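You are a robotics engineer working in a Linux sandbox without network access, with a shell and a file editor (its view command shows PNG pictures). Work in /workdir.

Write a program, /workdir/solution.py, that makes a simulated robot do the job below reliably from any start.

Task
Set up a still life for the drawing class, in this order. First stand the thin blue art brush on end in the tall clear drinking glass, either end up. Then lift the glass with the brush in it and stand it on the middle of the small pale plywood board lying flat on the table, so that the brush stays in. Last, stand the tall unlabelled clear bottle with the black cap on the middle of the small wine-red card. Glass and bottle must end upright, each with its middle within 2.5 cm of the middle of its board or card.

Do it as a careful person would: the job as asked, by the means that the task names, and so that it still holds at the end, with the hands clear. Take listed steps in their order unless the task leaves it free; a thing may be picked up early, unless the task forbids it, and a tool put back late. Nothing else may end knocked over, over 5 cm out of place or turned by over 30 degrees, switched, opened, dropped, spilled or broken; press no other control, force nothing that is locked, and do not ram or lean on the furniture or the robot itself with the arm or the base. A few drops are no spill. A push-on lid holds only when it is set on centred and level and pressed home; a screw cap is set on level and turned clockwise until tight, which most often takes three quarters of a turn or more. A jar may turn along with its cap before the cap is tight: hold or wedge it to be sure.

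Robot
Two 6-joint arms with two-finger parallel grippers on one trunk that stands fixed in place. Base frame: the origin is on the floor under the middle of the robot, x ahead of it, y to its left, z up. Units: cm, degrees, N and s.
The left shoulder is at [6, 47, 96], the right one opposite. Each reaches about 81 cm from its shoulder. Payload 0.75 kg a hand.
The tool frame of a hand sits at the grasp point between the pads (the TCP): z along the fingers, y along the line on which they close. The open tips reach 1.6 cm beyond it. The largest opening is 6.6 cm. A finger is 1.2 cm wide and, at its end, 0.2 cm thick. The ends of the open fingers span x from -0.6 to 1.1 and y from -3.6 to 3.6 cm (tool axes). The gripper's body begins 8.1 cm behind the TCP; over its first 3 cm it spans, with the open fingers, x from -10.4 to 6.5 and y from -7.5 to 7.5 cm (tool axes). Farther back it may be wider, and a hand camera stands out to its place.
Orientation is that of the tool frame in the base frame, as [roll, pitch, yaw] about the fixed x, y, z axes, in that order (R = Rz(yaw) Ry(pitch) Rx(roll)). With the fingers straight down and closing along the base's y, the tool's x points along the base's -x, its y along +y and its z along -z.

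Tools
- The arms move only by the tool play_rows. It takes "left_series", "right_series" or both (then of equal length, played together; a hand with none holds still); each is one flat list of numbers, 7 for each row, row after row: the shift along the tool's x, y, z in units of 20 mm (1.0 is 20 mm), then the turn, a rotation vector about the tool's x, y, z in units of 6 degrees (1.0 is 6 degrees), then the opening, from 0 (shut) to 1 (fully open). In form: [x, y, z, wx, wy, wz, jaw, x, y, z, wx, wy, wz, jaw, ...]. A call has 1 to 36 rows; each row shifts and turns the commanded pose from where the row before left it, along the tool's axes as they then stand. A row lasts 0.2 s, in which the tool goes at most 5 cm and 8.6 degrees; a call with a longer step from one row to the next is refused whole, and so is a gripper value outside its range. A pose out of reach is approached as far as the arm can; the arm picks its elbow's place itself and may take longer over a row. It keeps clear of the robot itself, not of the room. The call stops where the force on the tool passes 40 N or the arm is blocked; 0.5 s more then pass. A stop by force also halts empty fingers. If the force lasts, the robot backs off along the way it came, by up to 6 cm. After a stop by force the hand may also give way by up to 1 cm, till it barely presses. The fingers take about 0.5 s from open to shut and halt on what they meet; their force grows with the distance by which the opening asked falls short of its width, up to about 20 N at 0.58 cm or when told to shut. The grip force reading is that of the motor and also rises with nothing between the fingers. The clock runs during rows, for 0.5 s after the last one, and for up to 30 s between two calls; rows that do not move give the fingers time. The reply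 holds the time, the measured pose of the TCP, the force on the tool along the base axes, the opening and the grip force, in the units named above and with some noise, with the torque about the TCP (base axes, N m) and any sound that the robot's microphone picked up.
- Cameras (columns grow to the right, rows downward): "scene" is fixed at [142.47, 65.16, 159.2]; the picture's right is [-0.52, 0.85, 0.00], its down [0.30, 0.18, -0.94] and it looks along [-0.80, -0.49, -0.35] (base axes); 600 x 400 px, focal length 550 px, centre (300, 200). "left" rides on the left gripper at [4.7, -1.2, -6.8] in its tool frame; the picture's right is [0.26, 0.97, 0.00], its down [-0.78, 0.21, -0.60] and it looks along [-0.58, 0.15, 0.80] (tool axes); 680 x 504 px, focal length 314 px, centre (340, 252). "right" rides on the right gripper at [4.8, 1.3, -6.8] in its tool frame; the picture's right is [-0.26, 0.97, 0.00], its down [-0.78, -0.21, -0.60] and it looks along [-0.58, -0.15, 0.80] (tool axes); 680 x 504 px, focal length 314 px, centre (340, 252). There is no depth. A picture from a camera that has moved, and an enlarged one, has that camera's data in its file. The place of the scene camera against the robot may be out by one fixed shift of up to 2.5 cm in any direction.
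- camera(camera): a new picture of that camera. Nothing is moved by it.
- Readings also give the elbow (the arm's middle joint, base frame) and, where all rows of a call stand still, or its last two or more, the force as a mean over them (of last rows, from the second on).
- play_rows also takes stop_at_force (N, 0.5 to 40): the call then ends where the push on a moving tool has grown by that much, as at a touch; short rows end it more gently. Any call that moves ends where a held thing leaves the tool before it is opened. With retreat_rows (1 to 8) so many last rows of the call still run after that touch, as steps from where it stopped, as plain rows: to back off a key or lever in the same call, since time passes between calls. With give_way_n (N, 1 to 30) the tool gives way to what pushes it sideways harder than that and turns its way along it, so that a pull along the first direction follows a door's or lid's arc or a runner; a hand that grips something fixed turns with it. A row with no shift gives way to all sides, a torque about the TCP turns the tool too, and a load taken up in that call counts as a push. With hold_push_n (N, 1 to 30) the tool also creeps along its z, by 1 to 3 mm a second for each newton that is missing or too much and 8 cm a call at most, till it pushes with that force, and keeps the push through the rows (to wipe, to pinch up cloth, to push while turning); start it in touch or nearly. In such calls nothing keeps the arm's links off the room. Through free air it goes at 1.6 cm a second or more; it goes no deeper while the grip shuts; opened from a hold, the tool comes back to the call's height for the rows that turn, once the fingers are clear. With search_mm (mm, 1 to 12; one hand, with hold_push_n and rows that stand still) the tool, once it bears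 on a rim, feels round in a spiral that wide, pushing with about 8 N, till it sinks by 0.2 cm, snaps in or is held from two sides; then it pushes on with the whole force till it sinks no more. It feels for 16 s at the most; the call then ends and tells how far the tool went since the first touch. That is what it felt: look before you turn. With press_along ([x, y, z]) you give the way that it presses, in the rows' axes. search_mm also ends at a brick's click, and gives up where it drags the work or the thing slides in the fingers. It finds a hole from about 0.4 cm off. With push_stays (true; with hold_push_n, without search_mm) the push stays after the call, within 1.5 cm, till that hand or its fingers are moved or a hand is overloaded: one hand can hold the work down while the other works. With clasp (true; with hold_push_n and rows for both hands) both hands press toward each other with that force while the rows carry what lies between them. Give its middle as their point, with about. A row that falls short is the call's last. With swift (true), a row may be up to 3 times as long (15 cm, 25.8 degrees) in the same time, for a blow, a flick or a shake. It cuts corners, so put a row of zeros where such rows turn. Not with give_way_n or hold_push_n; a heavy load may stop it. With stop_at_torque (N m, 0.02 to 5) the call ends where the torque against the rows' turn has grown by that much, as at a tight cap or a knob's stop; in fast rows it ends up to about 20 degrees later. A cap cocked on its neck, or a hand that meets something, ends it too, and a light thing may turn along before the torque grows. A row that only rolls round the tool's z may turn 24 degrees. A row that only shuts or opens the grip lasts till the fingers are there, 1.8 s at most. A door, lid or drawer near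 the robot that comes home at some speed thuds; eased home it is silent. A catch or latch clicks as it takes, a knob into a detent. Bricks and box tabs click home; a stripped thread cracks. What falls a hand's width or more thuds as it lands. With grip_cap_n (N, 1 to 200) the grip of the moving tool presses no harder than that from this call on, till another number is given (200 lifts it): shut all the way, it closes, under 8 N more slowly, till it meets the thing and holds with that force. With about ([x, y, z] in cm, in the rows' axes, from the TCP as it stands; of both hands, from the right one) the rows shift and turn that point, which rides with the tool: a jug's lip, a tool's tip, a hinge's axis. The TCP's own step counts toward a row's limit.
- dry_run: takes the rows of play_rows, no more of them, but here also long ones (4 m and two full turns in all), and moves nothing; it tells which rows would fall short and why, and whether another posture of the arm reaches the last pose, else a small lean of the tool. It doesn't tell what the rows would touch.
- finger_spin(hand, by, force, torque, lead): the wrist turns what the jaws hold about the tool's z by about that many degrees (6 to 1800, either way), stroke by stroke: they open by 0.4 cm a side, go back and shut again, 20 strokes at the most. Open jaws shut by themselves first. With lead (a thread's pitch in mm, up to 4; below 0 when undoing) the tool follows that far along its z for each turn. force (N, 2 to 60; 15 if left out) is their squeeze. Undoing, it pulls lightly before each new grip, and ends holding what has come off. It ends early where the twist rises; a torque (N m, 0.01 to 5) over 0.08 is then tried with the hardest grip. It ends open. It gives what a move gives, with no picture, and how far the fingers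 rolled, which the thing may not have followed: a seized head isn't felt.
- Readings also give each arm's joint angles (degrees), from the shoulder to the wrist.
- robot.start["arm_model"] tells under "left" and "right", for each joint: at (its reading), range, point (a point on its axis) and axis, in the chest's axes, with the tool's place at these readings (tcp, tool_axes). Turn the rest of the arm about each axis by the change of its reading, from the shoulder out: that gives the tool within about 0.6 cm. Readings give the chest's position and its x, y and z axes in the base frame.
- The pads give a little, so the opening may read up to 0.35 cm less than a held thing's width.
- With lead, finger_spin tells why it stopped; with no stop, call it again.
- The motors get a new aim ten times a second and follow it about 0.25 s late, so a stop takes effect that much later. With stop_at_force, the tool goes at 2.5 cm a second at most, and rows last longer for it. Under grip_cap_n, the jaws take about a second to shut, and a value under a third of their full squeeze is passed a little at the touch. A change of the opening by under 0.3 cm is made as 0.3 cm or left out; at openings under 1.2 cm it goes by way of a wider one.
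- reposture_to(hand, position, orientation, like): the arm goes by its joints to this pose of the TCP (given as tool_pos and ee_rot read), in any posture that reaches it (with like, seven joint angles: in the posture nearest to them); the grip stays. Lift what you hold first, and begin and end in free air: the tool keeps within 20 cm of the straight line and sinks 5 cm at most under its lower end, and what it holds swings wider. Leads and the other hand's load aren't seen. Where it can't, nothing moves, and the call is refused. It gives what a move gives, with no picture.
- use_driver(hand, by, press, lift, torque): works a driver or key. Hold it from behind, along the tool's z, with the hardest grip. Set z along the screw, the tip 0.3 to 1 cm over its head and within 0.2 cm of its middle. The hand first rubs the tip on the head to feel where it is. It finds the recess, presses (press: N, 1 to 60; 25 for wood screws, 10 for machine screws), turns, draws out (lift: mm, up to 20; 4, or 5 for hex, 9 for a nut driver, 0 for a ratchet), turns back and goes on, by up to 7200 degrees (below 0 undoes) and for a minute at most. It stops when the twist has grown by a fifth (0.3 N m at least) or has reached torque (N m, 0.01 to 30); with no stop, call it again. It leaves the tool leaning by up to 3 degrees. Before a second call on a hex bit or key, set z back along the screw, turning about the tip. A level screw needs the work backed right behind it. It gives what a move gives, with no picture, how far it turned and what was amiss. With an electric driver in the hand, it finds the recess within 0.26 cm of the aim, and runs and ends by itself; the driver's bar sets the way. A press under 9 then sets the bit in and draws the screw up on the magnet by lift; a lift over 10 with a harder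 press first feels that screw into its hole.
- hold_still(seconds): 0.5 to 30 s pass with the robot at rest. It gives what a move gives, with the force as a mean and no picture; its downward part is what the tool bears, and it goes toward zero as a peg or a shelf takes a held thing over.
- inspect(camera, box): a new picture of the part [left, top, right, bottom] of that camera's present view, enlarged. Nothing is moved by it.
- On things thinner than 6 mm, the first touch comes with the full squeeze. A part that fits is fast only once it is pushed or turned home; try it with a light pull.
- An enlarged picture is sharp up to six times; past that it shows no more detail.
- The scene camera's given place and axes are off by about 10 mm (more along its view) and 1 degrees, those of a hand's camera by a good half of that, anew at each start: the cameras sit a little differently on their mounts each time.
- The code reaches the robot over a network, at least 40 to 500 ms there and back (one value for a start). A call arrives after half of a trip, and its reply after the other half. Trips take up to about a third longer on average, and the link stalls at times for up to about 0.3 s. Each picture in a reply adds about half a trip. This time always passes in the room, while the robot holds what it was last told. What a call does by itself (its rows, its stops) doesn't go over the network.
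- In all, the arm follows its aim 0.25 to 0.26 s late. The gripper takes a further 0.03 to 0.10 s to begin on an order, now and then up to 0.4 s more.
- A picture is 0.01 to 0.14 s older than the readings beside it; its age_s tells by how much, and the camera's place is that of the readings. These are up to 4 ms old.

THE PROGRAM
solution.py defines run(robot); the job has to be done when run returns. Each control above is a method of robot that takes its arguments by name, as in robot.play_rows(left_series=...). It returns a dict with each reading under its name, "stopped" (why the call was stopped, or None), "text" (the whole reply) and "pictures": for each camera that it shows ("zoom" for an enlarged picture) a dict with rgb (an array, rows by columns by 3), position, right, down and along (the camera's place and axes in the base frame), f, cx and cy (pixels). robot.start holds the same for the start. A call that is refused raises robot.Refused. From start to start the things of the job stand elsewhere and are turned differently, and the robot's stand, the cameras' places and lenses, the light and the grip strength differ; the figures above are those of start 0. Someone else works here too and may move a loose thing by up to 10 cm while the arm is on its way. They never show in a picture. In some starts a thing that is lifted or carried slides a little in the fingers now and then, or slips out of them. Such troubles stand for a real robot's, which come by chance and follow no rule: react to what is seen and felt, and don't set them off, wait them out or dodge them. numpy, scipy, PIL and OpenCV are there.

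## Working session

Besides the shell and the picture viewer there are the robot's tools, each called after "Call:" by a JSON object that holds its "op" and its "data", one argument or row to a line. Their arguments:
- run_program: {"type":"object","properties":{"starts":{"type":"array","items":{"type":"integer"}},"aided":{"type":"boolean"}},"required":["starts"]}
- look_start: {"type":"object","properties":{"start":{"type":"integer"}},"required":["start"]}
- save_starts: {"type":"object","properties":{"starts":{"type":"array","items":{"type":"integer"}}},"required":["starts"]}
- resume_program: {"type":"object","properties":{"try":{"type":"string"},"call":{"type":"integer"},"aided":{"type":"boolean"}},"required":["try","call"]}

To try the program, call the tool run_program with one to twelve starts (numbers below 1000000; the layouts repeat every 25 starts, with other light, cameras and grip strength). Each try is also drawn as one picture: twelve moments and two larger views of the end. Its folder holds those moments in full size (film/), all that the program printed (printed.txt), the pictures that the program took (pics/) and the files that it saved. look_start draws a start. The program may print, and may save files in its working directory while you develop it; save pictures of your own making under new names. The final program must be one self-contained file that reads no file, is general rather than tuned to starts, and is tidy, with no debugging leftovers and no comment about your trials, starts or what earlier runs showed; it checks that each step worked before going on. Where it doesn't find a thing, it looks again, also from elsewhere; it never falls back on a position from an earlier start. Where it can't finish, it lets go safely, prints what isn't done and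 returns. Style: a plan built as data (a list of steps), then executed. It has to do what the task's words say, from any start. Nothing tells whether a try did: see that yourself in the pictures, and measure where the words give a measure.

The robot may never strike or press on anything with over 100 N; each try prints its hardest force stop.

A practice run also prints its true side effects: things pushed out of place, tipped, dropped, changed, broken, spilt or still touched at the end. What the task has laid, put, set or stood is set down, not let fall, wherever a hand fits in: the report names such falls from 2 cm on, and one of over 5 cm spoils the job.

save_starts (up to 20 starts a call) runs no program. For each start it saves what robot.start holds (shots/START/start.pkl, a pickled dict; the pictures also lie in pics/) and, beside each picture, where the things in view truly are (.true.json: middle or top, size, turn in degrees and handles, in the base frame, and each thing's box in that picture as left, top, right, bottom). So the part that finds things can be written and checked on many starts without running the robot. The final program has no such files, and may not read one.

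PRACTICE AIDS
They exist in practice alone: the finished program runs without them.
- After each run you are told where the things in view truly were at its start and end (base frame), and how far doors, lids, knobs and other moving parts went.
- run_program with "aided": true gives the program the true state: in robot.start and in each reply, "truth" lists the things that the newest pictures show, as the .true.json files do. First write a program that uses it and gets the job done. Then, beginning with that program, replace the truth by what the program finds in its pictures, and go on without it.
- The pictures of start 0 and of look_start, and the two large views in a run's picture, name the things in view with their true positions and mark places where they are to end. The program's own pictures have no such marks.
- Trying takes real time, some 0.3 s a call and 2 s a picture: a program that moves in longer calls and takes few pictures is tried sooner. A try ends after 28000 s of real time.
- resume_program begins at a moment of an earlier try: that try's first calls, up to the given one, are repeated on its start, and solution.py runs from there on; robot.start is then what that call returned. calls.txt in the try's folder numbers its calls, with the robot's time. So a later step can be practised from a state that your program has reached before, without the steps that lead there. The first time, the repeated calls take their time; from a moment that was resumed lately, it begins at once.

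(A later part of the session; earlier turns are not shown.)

```bash
cd /workdir && ./build.sh && wc -l src/*.py && cat src/1_head.py src/2_see.py
```

```text
   89 src/1_head.py
  398 src/2_see.py
  212 src/3_arm.py
  198 src/4_cell.py
  249 src/5_stand.py
  235 src/6_brush.py
   60 src/7_plan.py
 1441 total
"""Set up a still life: brush into the glass, glass onto the board, bottle onto the card.

The arms' readings are off by about a centimetre and a few degrees, so every fine move is steered
by pictures: a hand that grips watches the thing against its own fingertips, and the other hand
watches whatever is being put in or set down.  Units are cm and degrees, in the base frame.
"""
from contextlib import suppress
from copy import copy
from dataclasses import dataclass
from functools import partial
from itertools import chain, islice, product

import cv2
import numpy as np
from scipy.ndimage import distance_transform_edt, gaussian_filter, map_coordinates
from scipy.optimize import least_squares
from scipy.spatial import KDTree
from scipy.spatial.transform import Rotation

TABLE = 90.0                                # height of the table top
WORK_AREA = ((36.0, 80.0), (-60.0, 54.0))   # x and y range in which things are looked for
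OPENING = 6.6                               # of the jaws, at most
UP = np.array([0.0, 0.0, 1.0])


class Trouble(Exception):
    """A step went wrong in a way that another attempt may put right."""


# ---------------------------------------------------------------- geometry

def unit(v):
    return v / np.linalg.norm(v, axis=-1, keepdims=True)


def turn(axes, *angles):
    """Matrix of successive turns about the moving axes; the angles may be arrays."""
    return Rotation.from_euler(axes, np.stack(np.broadcast_arrays(*angles), -1), degrees=True).as_matrix()


def spin(vector):
    return Rotation.from_rotvec(vector, degrees=True).as_matrix()


def swing(start, end):
    """The smallest rotation that takes one unit vector to another."""
    normal = np.cross(start, end)
    size = np.linalg.norm(normal)
    return spin(normal / max(size, 1e-9) * np.degrees(np.arctan2(size, start @ end)))


def along(heading):
    return np.array([np.cos(np.radians(heading)), np.sin(np.radians(heading)), 0.0])


def bearing(v):
    return np.degrees(np.arctan2(v[1], v[0]))


def apart(a, b):
    """Distance over the table."""
    return float(np.hypot(a[0] - b[0], a[1] - b[1]))


def side_grip(heading, pitch):
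    """Tool axes with level jaws and the camera on top, the fingers pitched below the horizontal."""
    return turn("ZYZ", heading, 90.0 + pitch, 180.0)


def lattice(*ranges):
    return np.array(list(product(*ranges)), float)


def spread(reach, step):
    """Steps to either side of zero."""
    return np.arange(-int(reach / step), int(reach / step) + 1) * step


def compose(outer, inner):
    """A pose is a place and axes; the inner one is given in the outer one's frame."""
    return outer[0] + outer[1] @ inner[0], outer[1] @ inner[1]


def invert(pose):
    return -pose[1].T @ pose[0], pose[1].T


def shifted(pose, shift):
    return pose[0] + shift, pose[1]


# ---------------------------------------------------------------- pictures

def ramp(value, none, full):
    return np.clip((value - none) / (full - none), 0, 1)


def sample(image, pixels):
    return map_coordinates(image, [pixels[..., 1], pixels[..., 0]], order=1, cval=np.nan)


def finger_corners(width):
    """For each finger, its outline from the root's outer edge round the tip to the root's inner edge."""
    corners = np.array([[1.93, 2.48, -4], [0.74, 0.2, 1.6], [0.74, 0, 1.6], [-0.24, 0, 1.6], [-2.16, 0.5, -4]])
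    return np.array([(corners + [0, width / 2, 0]) * [1, side, 1] for side in (1, -1)])


class Camera:
    """A pinhole at a given place with given axes (right, down, along)."""

    def __init__(self, picture, pose=None):
        self.eye, self.axes = pose or self.pose_of(picture)
        self.focal, self.centre = picture["f"], np.array([picture["cx"], picture["cy"]]) - 0.5
        self.shape = np.shape(picture["rgb"])[:2]

    @staticmethod
    def pose_of(picture):
        axes = np.transpose([picture[key] for key in ("right", "down", "along")])
        return np.array(picture["position"], float), Rotation.from_matrix(axes).as_matrix()

    def project(self, points):
        local = (points - self.eye) @ self.axes
        return self.centre + self.focal * local[..., :2] / np.maximum(local[..., 2:], 1e-3)

    def covered(self, fingers):
        """The pixels that the fingers take up."""
        mask = np.zeros(self.shape, np.uint8)
        for corners in fingers:
            outline = self.project(corners)
            outline[[0, -1]] += 3 * (outline[[0, -1]] - outline[[1, -2]])
            cv2.fillPoly(mask, [outline.astype(np.int32)], 1)
        return cv2.dilate(mask, np.ones((7, 7), np.uint8)) > 0


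class View(Camera):
    """A picture turned into maps of how much each pixel looks like each material."""

    def __init__(self, picture, pose=None, fingers=()):
        super().__init__(picture, pose)
        colour = np.log(np.asarray(picture["rgb"], np.float32) + 12)
        self.hidden = self.covered(fingers)
        red, green, blue = np.moveaxis(colour - self.table_colour(colour), -1, 0)
        grey = (red + green + blue) / 3
        self.maps = {
            "shade": -grey / 0.2,
            "black": -grey / 0.7 * ramp(np.ptp([red - 0.06, green, blue - 0.04], axis=0), 0.35, 0.15),
            "wood": ramp(red - blue, 0.04, 0.26) * ramp(green - blue, 0.0, 0.08) * ramp(red, -0.6, -0.3),
            "wine": ramp(red - green, 0.12, 0.26) * ramp(blue - green, 0.0, 0.09),
            "blue": ramp(blue - (red + green) / 2, 0.05, 0.3) * ramp(green - red, -0.06, 0.0),
            "seam": self.seams(colour)}
        self.blurred = {}

    @staticmethod
    def seams(colour):
        """Edges of any colour and either sense, faint ones too: complex numbers at twice their normal's angle."""
        down, across = np.gradient(gaussian_filter(colour, (0.9, 0.9, 0)), axis=(0, 1))
        squares = (across + 1j * down) ** 2
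        energy = gaussian_filter(np.abs(squares).sum(axis=2), 3)
        return squares.sum(axis=2) / (energy + 3 * np.percentile(energy, 25))

    def table_colour(self, colour):
        """The table's top gives the white balance and the brightness."""
        pixels = self.project(lattice(np.arange(*WORK_AREA[0]), np.arange(*WORK_AREA[1]), [TABLE])).astype(int)
        column, row = pixels[np.all((pixels >= 0) & (pixels < self.shape[::-1]), axis=1)].T
        found = colour[row, column][~self.hidden[row, column]]
        found = found[(found[:, 1] > found[:, 0] - 0.02) & (found[:, 1] > 4.7)]
        return np.median(found, axis=0) if len(found) > 20 else np.log([218.0, 232.0, 222.0])

    def anchored(self, sighting, place):
        """This view with its camera turned and shifted so that the sighted thing stands upright at a place."""
        view = copy(self)
        view.eye, view.axes = self.eye + place - sighting.place, sighting.level @ self.axes
        return view

    def tint(self, name, blur):
        blur = 1.3 ** round(np.log(blur) / np.log(1.3))
        if (name, blur) not in self.blurred:
            self.blurred[name, blur] = np.where(self.hidden, np.nan, gaussian_filter(self.maps[name], blur))
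        return self.blurred[name, blur]


def fit_lens(picture, brightest, mount, width):
    """A hand camera's real pose in the tool frame, from the dark fingertips, and the share of them that fits."""
    corners = finger_corners(width)
    shares = [(0, np.linspace(0.45, 0.95, 10)), (2, np.linspace(0.2, 0.8, 5)), (3, np.linspace(0.05, 0.6, 10))]
    starts, ends, share = (np.concatenate(parts, axis=1) for parts in zip(*[
        (corners[:, [k] * len(t)], corners[:, [k + 1] * len(t)], t[None, :, None]) for k, t in shares]))
    points = (starts + share * (ends - starts)).reshape(-1, 3)

    def lens(change):
        return mount[0] + change[:3], spin(change[3:]) @ mount[1]

    def marks(change):
        return Camera(picture, lens(change)).project(points)

    nominal = Camera(picture, mount)
    normals = (unit(nominal.project(ends) - nominal.project(starts))[..., ::-1]
               * [[[-1, 1]], [[1, -1]]]).reshape(-1, 2)
    image = cv2.GaussianBlur(brightest, (0, 0), 0.8)

    def step(pixels, gap):
        return np.nan_to_num(sample(image, pixels + gap * normals) - sample(image, pixels - gap * normals))

    span = np.arange(-1.6, 1.61, 0.1)
    shifts = lattice(span, span, span[::4])
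    pixels = nominal.project(points - shifts[:, None])
    change = np.r_[shifts[np.clip(step(pixels, 5), -40, 80).mean(axis=1).argmax()], 0, 0, 0]
    for reach in (10, 5, 2.5):
        offered = marks(change) + np.arange(-reach, reach + 0.1, 0.25)[:, None, None] * normals
        steps = step(offered, 0.8)
        found, clear = offered[steps.argmax(axis=0), np.arange(len(points))], steps.max(axis=0) > 15
        change = least_squares(lambda c: np.r_[((marks(c) - found) * normals).sum(axis=1) * clear, c / 1.2],
                               change, loss="soft_l1").x
    fitting = clear & (np.abs(((marks(change) - found) * normals).sum(axis=1)) < 1)
    return lens(change), fitting.mean()


# ---------------------------------------------------------------- the things and their outlines

@dataclass(frozen=True)
class Stroke:
    """Marks along a part of a thing's outline, in the thing's frame, and how they show.

    An "edge" has the tint on its inner side and a "line" has it on neither side.  A glass's "rim" is
    a darker line, its far "lip" a darker step, and a "seam" is any change of colour, however faint.
    """
    points: np.ndarray
    heart: tuple            # a point inside this part
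    kind: str = "seam"
    tint: str = "shade"
    breadth: float = 0.15
    trust: float = 1.0
    leads: bool = False     # searched for first


def arc(radius, height, start, end, count):
    return radius * np.array([along(angle) for angle in np.linspace(start, end, count)]) + height * UP


def flanks(eye, top, bottom, count):
    """Both sides of a round wall between two (radius, height), as seen from the eye."""
    grazing = np.degrees(np.arccos(min(top[0] / np.hypot(*eye[:2]), 1)))
    return [np.linspace(*(radius * along(bearing(eye) + side * grazing) + height * UP
                          for radius, height in (top, bottom)), count) for side in (1, -1)]


def glass_outline(eye):
    """From the middle of the rim: the rim, the base and the walls."""
    near = bearing(eye)
    return [Stroke(arc(3.04, 0, near - 85, near + 85, 16), (0, 0, 0), "rim", breadth=0.25, leads=True),
            Stroke(arc(3.04, 0, near + 95, near + 265, 16), (0, 0, 0), "lip", breadth=0.17, leads=True),
            Stroke(arc(2.75, -14.9, near - 65, near + 65, 8), (0, 0, -13), trust=0.6),
            *(Stroke(wall, (0, 0, -7), trust=0.7) for wall in flanks(eye, (3.05, -1), (2.78, -13.5), 12))]


def bottle_outline(eye):
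    """From the middle of the cap: the cap, the ink's surface, the base and the walls."""
    near, cap = bearing(eye), partial(Stroke, kind="edge", tint="black", breadth=0, leads=True)
    return [cap(arc(1.52, 0.74, near + 100, near + 260, 8), (0, 0, 0)),
            cap(arc(1.55, 0.75, near - 60, near + 60, 6), (0, 0, -3), trust=0.7),
            cap(arc(1.58, -1.25, near - 75, near + 75, 8), (0, 0, 0), trust=0.7),
            *(cap(side, (0, 0, 0)) for side in flanks(eye, (1.57, 0.6), (1.57, -0.6), 6)),
            Stroke(arc(2.95, -20.0, near + 105, near + 255, 10), (0, 0, -20), trust=0.6),
            Stroke(arc(3.15, -22.2, near - 75, near + 75, 10), (0, 0, -21), trust=0.6),
            *(Stroke(wall, (0, 0, -10), trust=0.6)
              for wall in flanks(eye, (1.7, -3.2), (3.0, -7.1), 5) + flanks(eye, (3.15, -8.5), (3.15, -21), 8))]


def slab_outline(size, tint):
    """From the middle of the top; a side that faces the eye adds to the outline."""
    def outline(eye):
        corners = np.array([[1, 1, 0], [-1, 1, 0], [-1, -1, 0], [1, -1, 0], [1, 1, 0]]) * size / 2
        edges = [np.linspace(a + 0.1 * (b - a), b + 0.1 * (a - b), 8) for a, b in zip(corners, corners[1:])]
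        edges = [edge - size[2] * UP * ((eye - edge.mean(axis=0)) @ edge.mean(axis=0) > 0) for edge in edges]
        return [*(Stroke(edge, (0, 0, 0), "edge", tint, 0, leads=True) for edge in edges),
                *(Stroke(edge, (0, 0, 0), trust=0.6) for edge in edges)]
    return outline


def brush_outline(eye):
    """From the middle of the blue handle, x toward the bristles."""
    axis = np.array([1.0, 0.0, 0.0])
    across = unit(np.cross(axis, eye)) * np.linspace(-0.06, 0.06, 3)[:, None]
    return [Stroke(np.linspace(-7.3, 7.8, 16)[:, None] * axis, (0, 0, 0), "line", "blue", 0.7, leads=True),
            Stroke(np.linspace(11.8, 13.3, 5)[:, None] * axis, (0, 0, 0), "line", "wood", 0.6, 0.5),
            *(Stroke(end * axis + across, (0, 0, 0), "edge", "blue", 0, 0.6) for end in (-8.35, 8.35))]


@dataclass(frozen=True)
class Thing:
    name: str
    outline: callable
    height: float           # of the outline's origin above what the thing rests on
    grain: float            # step of the search
    depth: float            # how far the search goes above and below the expected height
    enough: float           # the score from which it counts as seen wherever it is
    yaws: range = None      # none for a round thing
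    flips: tuple = (0,)     # further turns that only the rest of the outline tells apart


BRUSH_ENDS = (-8.35, 14.15)         # along its x
GLASS_FLOOR = 13.6                  # below the rim, inside
BOARD_SIZE, CARD_SIZE = np.array([16.0, 13.0, 1.8]), np.array([11.0, 13.0, 0.3])
BRUSH = Thing("brush", brush_outline, 0.45, 0.9, 0.0, 0.68, range(0, 180, 6), (0, 180))
GLASS = Thing("glass", glass_outline, 15.0, 0.3, 2.6, 0.58)
BOTTLE = Thing("bottle", bottle_outline, 22.3, 0.4, 2.6, 0.53)
BOARD = Thing("board", slab_outline(BOARD_SIZE, "wood"), BOARD_SIZE[2], 1.5, 5.3, 0.7, range(0, 180, 12))
CARD = Thing("card", slab_outline(CARD_SIZE, "wine"), CARD_SIZE[2], 1.5, 5.3, 0.68, range(0, 180, 12))
THINGS = [BOARD, CARD, GLASS, BOTTLE, BRUSH]
SLABS = {BOARD: BOARD_SIZE, CARD: CARD_SIZE}


def body(thing, pose):
    """Points on a thing that can be carried; those of the glass leave room for the brush in it."""
    if thing is BRUSH:
        return pose[0] + np.linspace(*BRUSH_ENDS, 10)[:, None] * pose[1][:, 0]
    rings = [(3.2, -14), (3.2, -7), (3.2, 0), (4.4, 8)] if thing is GLASS else [(3.2, -21), (3.2, -15), (3.2, -9)]
    return pose[0] + np.vstack([arc(*ring, 0, 315, 8) for ring in rings]) @ pose[1].T


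def extent(thing, pose):
    """Points spread over a thing's outline."""
    marks = np.vstack([stroke.points for stroke in thing.outline(np.array([20.0, 20.0, 30.0]))])
    return pose[0] + marks[::len(marks) // 12] @ pose[1].T


@dataclass(frozen=True)
class Sighting:
    """A thing's pose as one camera has it, that camera's errors included."""
    pos: np.ndarray
    axes: np.ndarray
    eye: np.ndarray
    score: float

    @property
    def level(self):
        """The turn about the camera that stands the thing upright."""
        return swing(self.axes[:, 2], UP)

    @property
    def place(self):
        return self.eye + self.level @ (self.pos - self.eye)

    def foot(self, thing, height):
        """Where the line of sight to the thing's foot meets the height that the foot is known to have."""
        ray = self.pos - thing.height * self.axes[:, 2] - self.eye
        return self.eye + ray * (height - self.eye[2]) / ray[2]


def respond(view, stroke, pos, axes, grain, shifts=np.zeros(1)):
    """How plainly each mark shows, for one pose or many, when shifted outward by these pixels."""
    def project(points):
        return view.project(pos[..., None, :] + points @ np.swapaxes(axes, -1, -2))

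    pixels = project(stroke.points)
    normals = unit(np.gradient(pixels, axis=-2) + 1e-9)[..., ::-1] * [1, -1]
    normals *= np.copysign(1, ((pixels - project(np.array([stroke.heart]))) * normals).sum(axis=-1, keepdims=True))
    scale = view.focal / np.median(np.linalg.norm(pos + axes @ stroke.points.mean(axis=0) - view.eye, axis=-1))
    blur = max(0.6, 0.4 * scale * max(grain, 0.6 * stroke.breadth))
    gap = max(1.0 + blur, scale * (grain + stroke.breadth))

    def read(side, tint=stroke.tint):
        offered = pixels[..., None, :] + (shifts + side * gap)[:, None] * normals[..., None, :]
        return sample(view.tint(tint, blur), offered)

    def seam(side):
        turned = read(side, "seam") * (normals[..., :1] - 1j * normals[..., 1:]) ** 2
        return (turned.real - np.abs(turned.imag)) * max(0.8, 0.4 * blur)

    if stroke.kind == "edge":
        shown = (read(-1) - read(1)) * 1.6
    elif stroke.kind == "line":
        shown = (read(0) - np.maximum(read(-1), read(1))) * 1.6
    elif stroke.kind == "rim":
        shown = 0.64 * (read(0) - np.maximum(read(-1), read(1))).clip(0, 0.7) + 0.6 * seam(0)
    elif stroke.kind == "lip":
        shown = 0.4 * (read(0) - read(-1)).clip(0, 1.1) + 0.6 * seam(0)
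    else:
        shown = seam(0) - 0.5 * seam(1).clip(0)
    return pixels, normals, shown


def rate(view, strokes, pos, axes, grain, shifts=np.zeros(1), unseen=0.25):
    """The share of an outline that shows, for one pose or many; what is hidden counts for little."""
    parts = {}
    for stroke in strokes:
        shown = np.fmax.reduce(respond(view, stroke, pos, axes, grain, shifts)[2], axis=-1)
        parts.setdefault(stroke.leads, []).append(np.nan_to_num(np.sqrt(np.clip(shown, 0, 1)), nan=unseen))
    return np.prod([np.concatenate(part, axis=-1).mean(axis=-1) for part in parts.values()], axis=0) ** (1 / len(parts))


def settle(views, thing, pose, grain, expected=None, leeway=(1, 1, 1, 2.5, 2.5, 5), pivot=None):
    """Draw an outline from a first pose onto what the views show.

    The leeway tells how far the thing may be shifted and turned from the expected pose.  It leans
    about the pivot: about the camera, as a rule, since a thing that seems to lean is due to that.
    """
    origin, upright = expected or pose
    lever = origin - (views[0].eye if pivot is None else pivot)

    def swept(change):
        return origin + np.cross(np.radians([change[3], change[4], 0]), lever)

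    def posed(change):
        return swept(change) + change[:3], spin(change[3:]) @ upright

    def misfit(change):
        pos, axes = posed(change)
        offsets = np.concatenate([((view.project(pos + points @ axes.T) - found) * normals).sum(axis=1) * weight
                                  for view, points, found, normals, weight in matches])
        return np.r_[offsets / (1 + (3 * offsets / span) ** 2) ** 0.3, 2 * change / leeway]

    change = np.r_[0, 0, 0, Rotation.from_matrix(pose[1] @ upright.T).as_rotvec(degrees=True)]
    change[:3] = pose[0] - swept(change)
    for reach in np.geomspace(2 * grain, 0.2, 4):
        pos, axes = posed(change)
        matches = []
        for view in views:
            span = max(1.5, reach * view.focal / np.linalg.norm(pos - view.eye))
            shifts = np.linspace(-span, span, 41)
            for stroke in thing.outline((view.eye - pos) @ axes):
                pixels, normals, shown = respond(view, stroke, pos, axes, 0.1 * reach, shifts)
                shown = np.nan_to_num(shown)
                best = (shown * (1 - 0.3 * (shifts / span) ** 2)).argmax(axis=1)
                weight = stroke.trust * ramp(shown.max(axis=1), 0.15, 0.7) * (best % 40 > 0)
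                matches.append((view, stroke.points, pixels + shifts[best, None] * normals, normals, weight))
        change = least_squares(misfit, change, x_scale=leeway, max_nfev=12, ftol=1e-3).x
    pos, axes = posed(change)
    doubt = 0.02 * np.sum(np.maximum(np.abs(change / leeway) - 2, 0) ** 2)
    return Sighting(pos, axes, views[0].eye, min(standing_out(view, thing, pos, axes) for view in views) - doubt)


def standing_out(view, thing, pos, axes):
    """How well an outline shows, less a share of how well it would by chance right beside that place."""
    strokes = thing.outline((view.eye - pos) @ axes)
    leading = [stroke for stroke in strokes if stroke.leads]
    near, aside = np.linspace(-1, 1, 3), max(5.0, 0.7 * view.focal / np.linalg.norm(pos - view.eye))
    chance = np.mean([rate(view, leading, pos, axes, 0.1, near + shift, 0.0) for shift in (-aside, aside)])
    return float(rate(view, strokes, pos, axes, 0.1, near) - 0.5 * chance)


def search(view, thing, near=None, within=4.0, lean=8, credit=0.1):
    """The best match for a thing near a place, or anywhere on the table; None if there is no good one.

    A match near the place may score less by the credit, the more the surer it is that the thing is there.
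    """
    grain, is_round = thing.grain, thing.yaws is None
    if near is None:
        height, rises = TABLE + thing.height, spread(thing.depth, 2.0)
        spans = [np.arange(*span, grain) for span in WORK_AREA]
    else:
        grain *= np.clip(np.linalg.norm(view.eye - near) / 36, 0.55, 1)
        height, rises = near[2], spread(min(within, thing.depth), 1.3 * grain)
        spans = [middle + spread(within, grain) for middle in near[:2]]
    places = lattice(*spans, height + rises)
    places = places[np.all(np.abs(view.project(places) - view.centre) < view.centre + 20, axis=1)
                    & (np.linalg.norm(places - view.eye, axis=1) > (14 if near is None else 4))]
    if not len(places):
        return None
    if is_round:
        axes = turn("Z", bearing((view.eye - places).T))
        eye = np.median(np.einsum("ni,nij->nj", view.eye - places, axes), axis=0)
    else:
        axes = np.tile(turn("Z", np.array(thing.yaws)), (len(places), 1, 1))
        places, eye = np.repeat(places, len(thing.yaws), axis=0), 40 * UP
    scores = rate(view, [stroke for stroke in thing.outline(eye) if stroke.leads], places, axes, grain)
    pixels, beside = view.project(places), 2 * grain * view.focal / np.linalg.norm(places - view.eye, axis=1)
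    leans = spin(lattice(*[spread(lean * is_round, 1)] * 2, [0]))
    sightings = []
    for _ in range(20 if near is None else 8):
        best = scores.argmax()
        place, alike = places[best], np.abs(axes[:, :, 0] @ axes[best, :, 0]) > 0.9
        scores[alike & (np.linalg.norm(pixels - pixels[best], axis=1) < beside)] = -1
        for upright in axes[best] @ turn("Z", np.array(thing.flips)):
            fits = rate(view, thing.outline((view.eye - place) @ upright), np.tile(place, (len(leans), 1)),
                        leans @ upright, grain)
            sightings.append(settle([view], thing, (place, leans[fits.argmax()] @ upright), grain,
                                    (np.r_[place[:2], height], upright), (5, 5, 1, 0.4 * lean, 0.4 * lean, 15)))
    best = max(sightings, key=lambda sighting: sighting.score)
    return best if best.score > thing.enough - (0 if near is None else credit) else None


def pick_brush_pose(views, places, axes):
    """Of many poses of the brush off the table, the one that shows best in all views, drawn onto them."""
    scores = sum(rate(view, BRUSH.outline((view.eye - places[0]) @ axes[0]), places, axes, 0.5) for view in views)
    return max((settle(views, BRUSH, (places[k], axes[k]), 0.5, leeway=(1.5, 1.5, 1.5, 5, 5, 5), pivot=places[k])
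                for k in np.argsort(scores)[-30::6]), key=lambda sighting: sighting.score)
```

```bash
cd /workdir && cat src/3_arm.py src/4_cell.py
```

```text
# ---------------------------------------------------------------- the arms

class Arm:
    """One arm: its kinematics, its camera, and moves that make up for the joints' friction."""

    LOW = np.array([-170.0, -90.0, 8.0, -165.0, 12.0, -165.0])     # keeps the wrist off its singularity
    HIGH = np.array([170.0, 64.0, 165.0, 165.0, 121.0, 165.0])
    SLACK = np.array([0.25, 0.9, 0.5, 0.3, 0.25, 0.3])             # how far each joint trails its aim
    BODY = np.vstack([                                             # points on the gripper, tool frame
        lattice([-3, 3], np.linspace(-7.5, 7.5, 7), [-8.1, -10.5]),
        lattice([-6, -8.2, -10.4], [-2.4, 0, 2.4], [-10.3, -14.5]),
        lattice([6.6], [-2.4, 0, 2.4], [-6.5, -9]),
        lattice([-3, 3], [-3, 3], [-13, -16, -19, -22])])

    def __init__(self, robot, side):
        self.robot, self.side = robot, side
        model = robot.start["arm_model"][side]
        _, shoulder, _, elbow, _, wrist, _ = np.array(model["point"])
        self.shoulder = shoulder + robot.start["chest position"]
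        self.links = [np.linalg.norm(v) for v in (elbow - shoulder, wrist - elbow, model["tcp"] - wrist)]
        self.bend = np.degrees(np.arctan2(elbow[0] - shoulder[0], elbow[2] - shoulder[2])) - model["at"][1]
        self.jaw = 1.0
        self.held = None                    # the thing between the fingers
        self.hold = None                    # its pose in the tool frame
        self.taken_at = None                # the tool's pose that has it back where it was taken
        self.plumb = None                   # the true vertical in the tool frame, while it is carried upright
        self.slipped = False                # it has left the fingers
        self.bias = np.zeros(6)             # aim less reading, friction apart
        self.sense = np.zeros(6)            # the way that each joint last went
        self.read(robot.start)
        self.aim = self.home = self.joints
        picture = robot.start["pictures"][side]
        self.mount = compose(invert(self.pose), Camera.pose_of(picture))
        self.lens, self.lens_fit = self.mount, 0.7      # the camera's pose against the real fingers
        self.brightest = np.mean(picture["rgb"], axis=2)
        self.camera = Camera(picture, self.mount)
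        self.window = distance_transform_edt(np.pad(~self.camera.covered(finger_corners(OPENING))[1:-1, 1:-1], 1))

    @property
    def pose(self):
        return self.pos, self.axes

    @property
    def carried(self):
        return compose(self.pose, self.hold)

    @property
    def load(self):
        return body(self.held, self.hold) if self.held else ()

    def read(self, reply):
        self.pos = np.array(reply[self.side + "_tool_pos"], float)
        self.axes = Rotation.from_euler("xyz", reply[self.side + "_ee_rot"], degrees=True).as_matrix()
        self.width = reply[self.side + "_grip_width"]
        self.joints = self.solve(self.pos, self.axes)

    def forward(self, joints):
        """Tool place, tool axes, elbow and wrist for one posture or for many."""
        waist, shoulder, elbow, twist, tilt, roll = np.transpose(joints)
        upper = turn("ZY", waist, shoulder + self.bend)
        fore = turn("ZY", waist, shoulder + elbow)
        axes = fore @ turn("ZYZ", twist, tilt, roll)
        elbow_at = self.shoulder + self.links[0] * upper[..., 2]
        wrist_at = elbow_at + self.links[1] * fore[..., 2]
        return wrist_at + self.links[2] * axes[..., 2], axes, elbow_at, wrist_at

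    def solve(self, pos, axes):
        """Joints for a pose, with no regard to their ranges."""
        upper, fore, hand = self.links
        wrist = pos - hand * axes[:, 2] - self.shoulder
        span = np.linalg.norm(wrist)
        lean = np.degrees(np.arccos(wrist[2] / span))
        cosines = (span ** 2 + np.array([1, -1]) * (upper ** 2 - fore ** 2)) / (2 * span * np.array([upper, fore]))
        back, ahead = np.degrees(np.arccos(np.clip(cosines, -1, 1)))
        rest = turn("ZY", bearing(wrist), lean + ahead).T @ axes
        return np.array([bearing(wrist), lean - back - self.bend, back + ahead + self.bend, bearing(rest[:, 2]),
                         np.degrees(np.arccos(np.clip(rest[2, 2], -1, 1))), bearing([-rest[2, 0], rest[2, 1]])])

    def reach(self, pos, axes, spare=0.0):
        """Joints for a pose, or None unless the arm gets there with some centimetres and degrees to spare."""
        wrist = pos - self.links[2] * axes[:, 2] - self.shoulder
        if np.linalg.norm(wrist) > self.links[0] + self.links[1] - 0.3 - spare or np.hypot(*wrist[:2]) < 11 + spare:
            return None
        joints = self.solve(pos, axes)
        return joints if np.all((joints >= self.LOW + 3 * spare) & (joints <= self.HIGH - 3 * spare)) else None

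    def line(self, *poses, spare=0.0):
        """Postures along the straight ways between poses, or None if the arm can't follow them."""
        path = [self.reach(*poses[0], spare) if spare else self.solve(*poses[0])]
        if path[0] is None:
            return None
        for start, end in zip(poses, poses[1:]):
            rotation = Rotation.from_matrix(end[1] @ start[1].T).as_rotvec(degrees=True)
            count = int(max(np.linalg.norm(end[0] - start[0]) / 2.5, np.linalg.norm(rotation) / 6)) + 1
            for share in np.arange(1, count + 1) / count:
                joints = self.reach(start[0] + share * (end[0] - start[0]), spin(share * rotation) @ start[1], spare)
                if joints is None or np.abs(joints - path[-1]).max() > 40:
                    return None
                path.append(joints)

    def strain(self, path):
        """How near a way comes to the arm's full stretch or to the end of a joint's range."""
        stretch = np.linalg.norm(self.forward(path)[3] - self.shoulder, axis=1).max()
        return ramp(stretch, 55, 60) + ramp(np.minimum(path - self.LOW, self.HIGH - path).min(), 18, 3)

    def hull(self, postures, jaw=OPENING, load=()):
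        """Points on the fingers, gripper, load and the forearm's underside, for each posture."""
        pos, axes, elbow, wrist = self.forward(np.atleast_2d(postures))
        fingers = [(x * wide, y * (jaw / 2 + thick), z) for x in (-1, 1) for y in (-1, 1)
                   for wide, thick, z in ((0.6, 0.1, 1.6), (1.4, 1.4, -1.5), (2.2, 2.8, -5.0))]
        points = np.vstack([self.BODY, fingers, *load])
        forearm = elbow[:, None] + (wrist - elbow)[:, None] * np.linspace(0, 0.9, 9)[:, None] - 3.5 * UP
        return np.concatenate([pos[:, None] + points @ axes.transpose(0, 2, 1), forearm], axis=1)

    def shows(self, postures, points):
        """For each posture, the share of some points that lie well inside the picture and clear of the fingers."""
        pos, axes, _, _ = self.forward(postures)
        room = sample(self.window, self.camera.project((points - pos[:, None]) @ axes))
        return ramp(np.nan_to_num(room), 0, 35).mean(axis=1)

    def play(self, rows):
        """Play rows of shift and turn with the present jaw order."""
        for first in range(0, len(rows), 36):
            series = [float(value) for row in rows[first:first + 36] for value in (*row, self.jaw)]
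            reply = self.robot.play_rows(**{self.side + "_series": series})
            self.read(reply)
            if reply["stopped"]:
                self.aim, self.sense = self.joints + self.bias, np.zeros(6)
                self.slipped = "left the tool" in reply["stopped"]
                raise Trouble(f"the {self.side} arm was stopped: {reply['stopped']}")

    def follow(self, path, speed=1.0, free=True):
        """Go through postures, easing in and out.  Off free air, what falls short is not made up for."""
        pos, axes, _, _ = self.forward(path)
        turns = np.degrees(Rotation.from_matrix(axes[:-1].transpose(0, 2, 1) @ axes[1:]).magnitude())
        effort = np.max([np.linalg.norm(np.diff(pos, axis=0), axis=1) / 3.6, turns / 6.0,
                         np.abs(np.diff(path, axis=0)).max(axis=1) / 10.0], axis=0)
        marks = np.r_[0, np.cumsum(effort + 1e-6)] / speed
        count = int(np.ceil(marks[-1])) + 2
        pace = np.minimum(np.minimum(np.arange(count) + 0.5, count - 0.5 - np.arange(count)) / 2, 1)
        stops = np.cumsum(pace) / pace.sum() * marks[-1]
        steps = np.transpose([np.interp(stops, marks, joint) for joint in path.T])
        aims, turning_point = [self.aim], path[0]
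        for step in steps:
            going = np.abs(step - turning_point) > 0.12
            self.sense = np.where(going, np.sign(step - turning_point), self.sense)
            turning_point = np.where(going, step, turning_point)
            aims.append(step + self.bias + self.sense * self.SLACK)
        self.aim = aims[-1]
        self.play(self.rows_through(np.array(aims)))
        if free:
            self.bias = self.bias + 0.7 * np.clip(path[-1] - self.joints, -3, 3)

    def rows_through(self, aims):
        pos, axes, _, _ = self.forward(aims)
        rows = []
        for k in range(len(aims) - 1):
            shift = axes[k].T @ (pos[k + 1] - pos[k])
            rotation = Rotation.from_matrix(axes[k].T @ axes[k + 1]).as_rotvec(degrees=True)
            parts = int(max(np.linalg.norm(shift) / 4.9, np.linalg.norm(rotation) / 8.4)) + 1
            rows += [np.r_[spin(rotation * part / parts).T @ shift / 2, rotation / 6] / parts for part in range(parts)]
        return rows

    def glide(self, pos, axes, speed=0.5, within=np.inf, free=True):
        """Go straight to a pose, and nudge the tool until it reads that near."""
        for _ in range(4):
            path = self.line(self.pose, (pos, axes))
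            if path is None:
                raise Trouble(f"the {self.side} arm can't get to {np.round(pos)}")
            self.follow(path, speed, free)
            if np.linalg.norm(self.pos - pos) < within:
                return

    def touch_down(self, pose, farthest, way=-UP):
        """Sink from a pose in short steps until the tool stays behind its aim."""
        aim, least = self.pose, np.inf
        for depth in np.arange(0.6, farthest, 0.3):
            path = self.line(aim, shifted(pose, depth * way))
            if path is None:
                break
            self.follow(path, 0.25, free=False)
            aim = shifted(pose, depth * way)
            lag = self.pos[2] - aim[0][2]
            least = min(least, lag)
            if lag > least + 0.5:
                return
        raise Trouble(f"the {self.side} hand felt nothing under it")

    def withdraw(self):
        """Draw the empty fingers straight back and then up, as far as the arm goes."""
        for way, lengths in ((-self.axes[:, 2], (4, 2)), (unit(0.3 * UP - self.axes[:, 2]), (6, 3)), (UP, (12, 8, 4))):
            for length in lengths:
                path = self.line(self.pose, shifted(self.pose, length * way))
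                if path is not None:
                    self.follow(path, 0.3)
                    break

    def set_jaw(self, width):
        self.jaw = width / OPENING
        self.play(np.zeros((4, 6)))

    def look(self):
        picture = self.robot.camera(camera=self.side)["pictures"][self.side]
        self.pos, self.axes = compose(Camera.pose_of(picture), invert(self.mount))
        self.joints = self.solve(*self.pose)
        if self.jaw == 1 and self.lens_fit < 0.95:
            self.brightest = np.maximum(self.brightest, np.mean(picture["rgb"], axis=2))
            lens, fit = fit_lens(picture, self.brightest, self.mount, self.width)
            if fit > self.lens_fit:
                self.lens, self.lens_fit = lens, fit
        return View(picture, compose(self.pose, self.lens), self.pos + finger_corners(self.width) @ self.axes.T)


# ---------------------------------------------------------------- the table as a whole

class Cell:
    """Both arms, where the things were last seen, safe ways between them, and places to look from."""

    MARGIN = 5.0            # kept from everything on long moves
    CLUTTER = 79.0          # beyond this x stand the workshop's own things
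    OVERVIEWS = [("right", (55, -24)), ("left", (61, 22)), ("right", (58, 6)), ("left", (54, -4)),
                 ("right", (56, -42)), ("left", (56, 38))]

    def __init__(self, robot):
        self.robot = robot
        self.arms = {side: Arm(robot, side) for side in ("right", "left")}
        self.poses = {}
        self.lean = None        # the way that the brush leans while it stands in the glass
        self.lost_at = None     # where the search for a missing thing begins

    def other(self, arm):
        return self.arms["left" if arm.side == "right" else "right"]

    def nearest_arms(self, place):
        return sorted(self.arms.values(), key=lambda arm: apart(arm.shoulder, place))

    def beyond(self, slab, place):
        """How far a place lies outside the outline of the board or the card; below zero, inside."""
        middle, axes = self.poses[slab]
        past = (np.abs((place - middle) @ axes) - SLABS[slab] / 2)[:2]
        return np.linalg.norm(past.clip(0)) + min(past.max(), 0)

    def rest(self, place):
        """The height of what a thing at this place rests on."""
        return TABLE + max([0] + [slab.height for slab in SLABS if slab in self.poses and self.beyond(slab, place) < 0])

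    def note(self, thing, sighting):
        rest = TABLE if thing in SLABS else self.rest(sighting.place)
        self.poses[thing] = np.r_[sighting.place[:2], rest + thing.height], spin(bearing(sighting.axes[:, 0]) * UP)

    def posts(self, skip=None):
        """Upright cylinders round the tall things, as the middle of the top and the radius."""
        tops = {thing: pose[0] for thing, pose in self.poses.items() if thing is not skip}
        posts = [(tops[thing] + rise * UP, 3.2) for thing, rise in ((GLASS, 0), (BOTTLE, 0.8)) if thing in tops]
        if GLASS in tops and self.lean is not None:
            posts.append((tops[GLASS] + 2 * self.lean + 8 * UP, 4.0))
        return posts

    def gaps(self, arm, hulls, skip=None):
        """For each hull, its least distance from the table, the clutter, the other arm and each post."""
        x, z = hulls[..., 0], hulls[..., 2]
        located = {*self.poses, *(each.held for each in self.arms.values())}
        ground = np.where(x < 30, TABLE + 7, TABLE if {GLASS, BOTTLE} <= located else TABLE + 23)
        if BOARD in self.poses:
            ground = ground + 2 * (np.linalg.norm(hulls - self.poses[BOARD][0], axis=-1) < 12)
        other = self.other(arm)
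        gaps = [z - ground, np.maximum(self.CLUTTER - x, z - TABLE - 32),
                KDTree(other.hull(other.joints, load=other.load)[0]).query(hulls)[0] - 6]
        for top, radius in self.posts(skip):
            beside, above = np.linalg.norm((hulls - top)[..., :2], axis=-1) - radius, z - top[2]
            gaps.append(np.hypot(beside.clip(0), above.clip(0)) + np.maximum(beside, above).clip(max=0))
        return np.min(gaps, axis=-1).T

    def route(self, arm, goal):
        """The shortest of some ways through the joints' space that keeps its distance; None if none does."""
        start, options = arm.joints, [[arm.joints, goal]]
        for back, fold in product((8, 16, 28, 42), (0, -0.7, 0.6)):
            lift = np.array([0, -back, fold * back, 0, 0, 0])
            options += [[start, (start + goal) / 2 + lift, goal], [start, start + lift, goal],
                        [start, goal + lift, goal], [start, start + lift, goal + lift, goal]]
        best, least = None, np.inf
        for stops in options:
            stops[1:-1] = [np.clip(stop, arm.LOW, arm.HIGH) for stop in stops[1:-1]]
            path = np.vstack([start] + [np.linspace(a, b, int(np.abs(b - a).max() / 4) + 2)[1:]
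                                        for a, b in zip(stops, stops[1:])])
            pos, _, _, wrist = arm.forward(path)
            steps = np.linalg.norm(np.diff(pos, axis=0), axis=1) + 0.15 * np.abs(np.diff(path, axis=0)).max(axis=1)
            if steps.sum() > least or np.linalg.norm((wrist - arm.shoulder)[:, :2], axis=1).min() < 6:
                continue
            gaps = self.gaps(arm, arm.hull(path, arm.jaw * OPENING, arm.load))
            tight = (self.MARGIN + 1 - gaps[1:]).clip(0).sum(axis=1)
            off_table = (WORK_AREA[0][0] + 10 - pos[1:, 0]).clip(0) * (arm.held is not None)
            cost = steps @ (1 + 0.5 * tight + 0.3 * off_table)
            if cost < least and np.all(gaps >= np.minimum(self.MARGIN, np.minimum(gaps[0], gaps[-1]) - 0.4)):
                best, least = path, cost
        return best

    def travel(self, arm, goal):
        """Go to a posture; the other arm makes way if it has to."""
        path, other = self.route(arm, goal), self.other(arm)
        way_home = self.route(other, other.home) if path is None and not other.held else None
        if way_home is not None:
            other.follow(way_home)
            path = self.route(arm, goal)
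        if path is None:
            raise Trouble(f"the {arm.side} arm has no clear way")
        arm.follow(path, 1.0 if arm.held is None else 0.7)

    def park(self, *arms):
        for arm in arms or self.arms.values():
            if np.abs(arm.joints - arm.home).max() > 5:
                self.travel(arm, arm.home)

    def views(self, arm, points, distance, rise):
        """Take an arm to one new place after another from which it sees some points, and look."""
        middle, other = (points.min(axis=0) + points.max(axis=0)) / 2, self.other(arm)
        columns = [top - np.arange(0, 21, 3)[:, None] * UP for top, _ in self.posts()]
        blinds = np.vstack([*other.hull(other.joints), *columns])
        blinds = blinds[np.linalg.norm((blinds - middle)[:, :2], axis=1) > 5]
        between_fingers = [swing(unit([dip, 0, 1.8] - arm.mount[0] * [0, 1, 1]), UP) for dip in (-2.4, -3.8, -5.3)]
        options = []
        for aside, slope, roll in lattice(range(-60, 61, 10), range(25, 66, 10), (0, 180)):
            aimed = turn("ZYZ", bearing(middle - arm.shoulder) + aside, 90 + slope, roll)
            for far, axes in product((0.85, 1, 1.2, 1.45), aimed @ between_fingers):
                eye = middle - far * distance * aimed[:, 2]
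                joints = arm.reach(eye - axes @ arm.mount[0], axes, spare=1)
                if joints is not None:
                    options.append((joints, eye, ((slope - rise) / 12) ** 2 + 4 * abs(far - 1)))
        if not options:
            return
        postures, eyes, costs = (np.array(column) for column in zip(*options))
        lines = eyes[:, None] + np.linspace(0.1, 0.9, 12)[:, None, None, None] * (points - eyes[:, None])
        blocked = ramp(KDTree(blinds).query(lines, distance_upper_bound=5)[0].min(axis=0), 5, 2).mean(axis=1)
        costs += 8 * blocked + 10 * (1 - arm.shows(postures, points))
        sights = unit(middle - eyes)
        hulls = arm.hull(postures)
        while True:
            free = self.gaps(arm, hulls).min(axis=1)
            totals = np.where(free > self.MARGIN, costs + np.abs(postures - arm.joints).max(axis=1) / 200, np.inf)
            best = totals.argmin()
            if totals[best] == np.inf:
                return
            path = self.route(arm, postures[best])
            costs[best] = np.inf
            if path is not None:
                arm.follow(path)
                costs += 7 * ramp(sights @ sights[best], np.cos(np.radians(40)), np.cos(np.radians(15)))
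                yield arm.look()

    def overviews(self, near=None):
        """Views of one part of the table after another, beginning near a place."""
        spots = sorted(self.OVERVIEWS, key=lambda spot: 0 if near is None else apart(spot[1], near))
        around = lattice([-11, 0, 11], [-15, 0, 15], [0, 18])
        tours = [self.views(self.arms[side], [*spot, TABLE] + around, 48, 50) for side, spot in spots]
        for _ in range(2):
            for tour in tours:
                yield from islice(tour, 1)
            yield View(self.robot.camera(camera="scene")["pictures"]["scene"])

    def find(self, things):
        """Look all over the table for those of the things whose place isn't known, then closely at each."""
        views, unconfirmed = self.overviews(self.lost_at), [thing for thing in things if thing not in self.poses]
        while unconfirmed:
            view, levelled = next(views, None), False
            if view is None:
                raise Trouble("can't find the " + ", the ".join(t.name for t in things if t not in self.poses))
            for thing in unconfirmed:
                sighting = thing not in self.poses and search(view, thing)
                if sighting:
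                    self.note(thing, sighting)
                    if not levelled:
                        view, levelled = view.anchored(sighting, self.poses[thing][0]), True
            if all(thing in self.poses for thing in unconfirmed):
                unconfirmed = [thing for thing in unconfirmed if not self.confirm(thing)]

    def confirm(self, thing):
        """Note a thing's place anew from near by, or forget it if it doesn't show there."""
        place, points = self.poses[thing][0], extent(thing, self.poses[thing])
        tours = (self.views(arm, points, 32, 50) for arm in self.nearest_arms(place))
        for view in islice(chain.from_iterable(tours), 2):
            sighting = search(view, thing, place, 8)
            if sighting:
                self.note(thing, sighting)
                return True
        del self.poses[thing]
        return False

    def lose(self, thing, why="isn't where it was"):
        """Forget a thing's place, so that it is looked for again."""
        self.lost_at = self.poses.pop(thing, (self.lost_at,))[0]
        return Trouble(f"the {thing.name} {why}")

    def anchor(self, view, thing):
        """A view set right by a thing that it shows, or None.  A thing seen far off its place was moved."""
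        place = self.poses[thing][0]
        sightings = [search(view, thing, place, 6)]
        if not sightings[0] or sightings[0].score < thing.enough:
            sightings.append(search(view, thing))
        sighting = max(filter(None, sightings), key=lambda found: found.score, default=None)
        if sighting and apart(sighting.place, place) > 4.5:
            self.note(thing, sighting)
        return sighting and view.anchored(sighting, self.poses[thing][0])

    def watch(self, arm, thing, points, distance, rise):
        """Views from one place after another, each set right by the thing."""
        for view in islice(self.views(arm, points, distance, rise), 5):
            view = self.anchor(view, thing)
            if view:
                yield view
```

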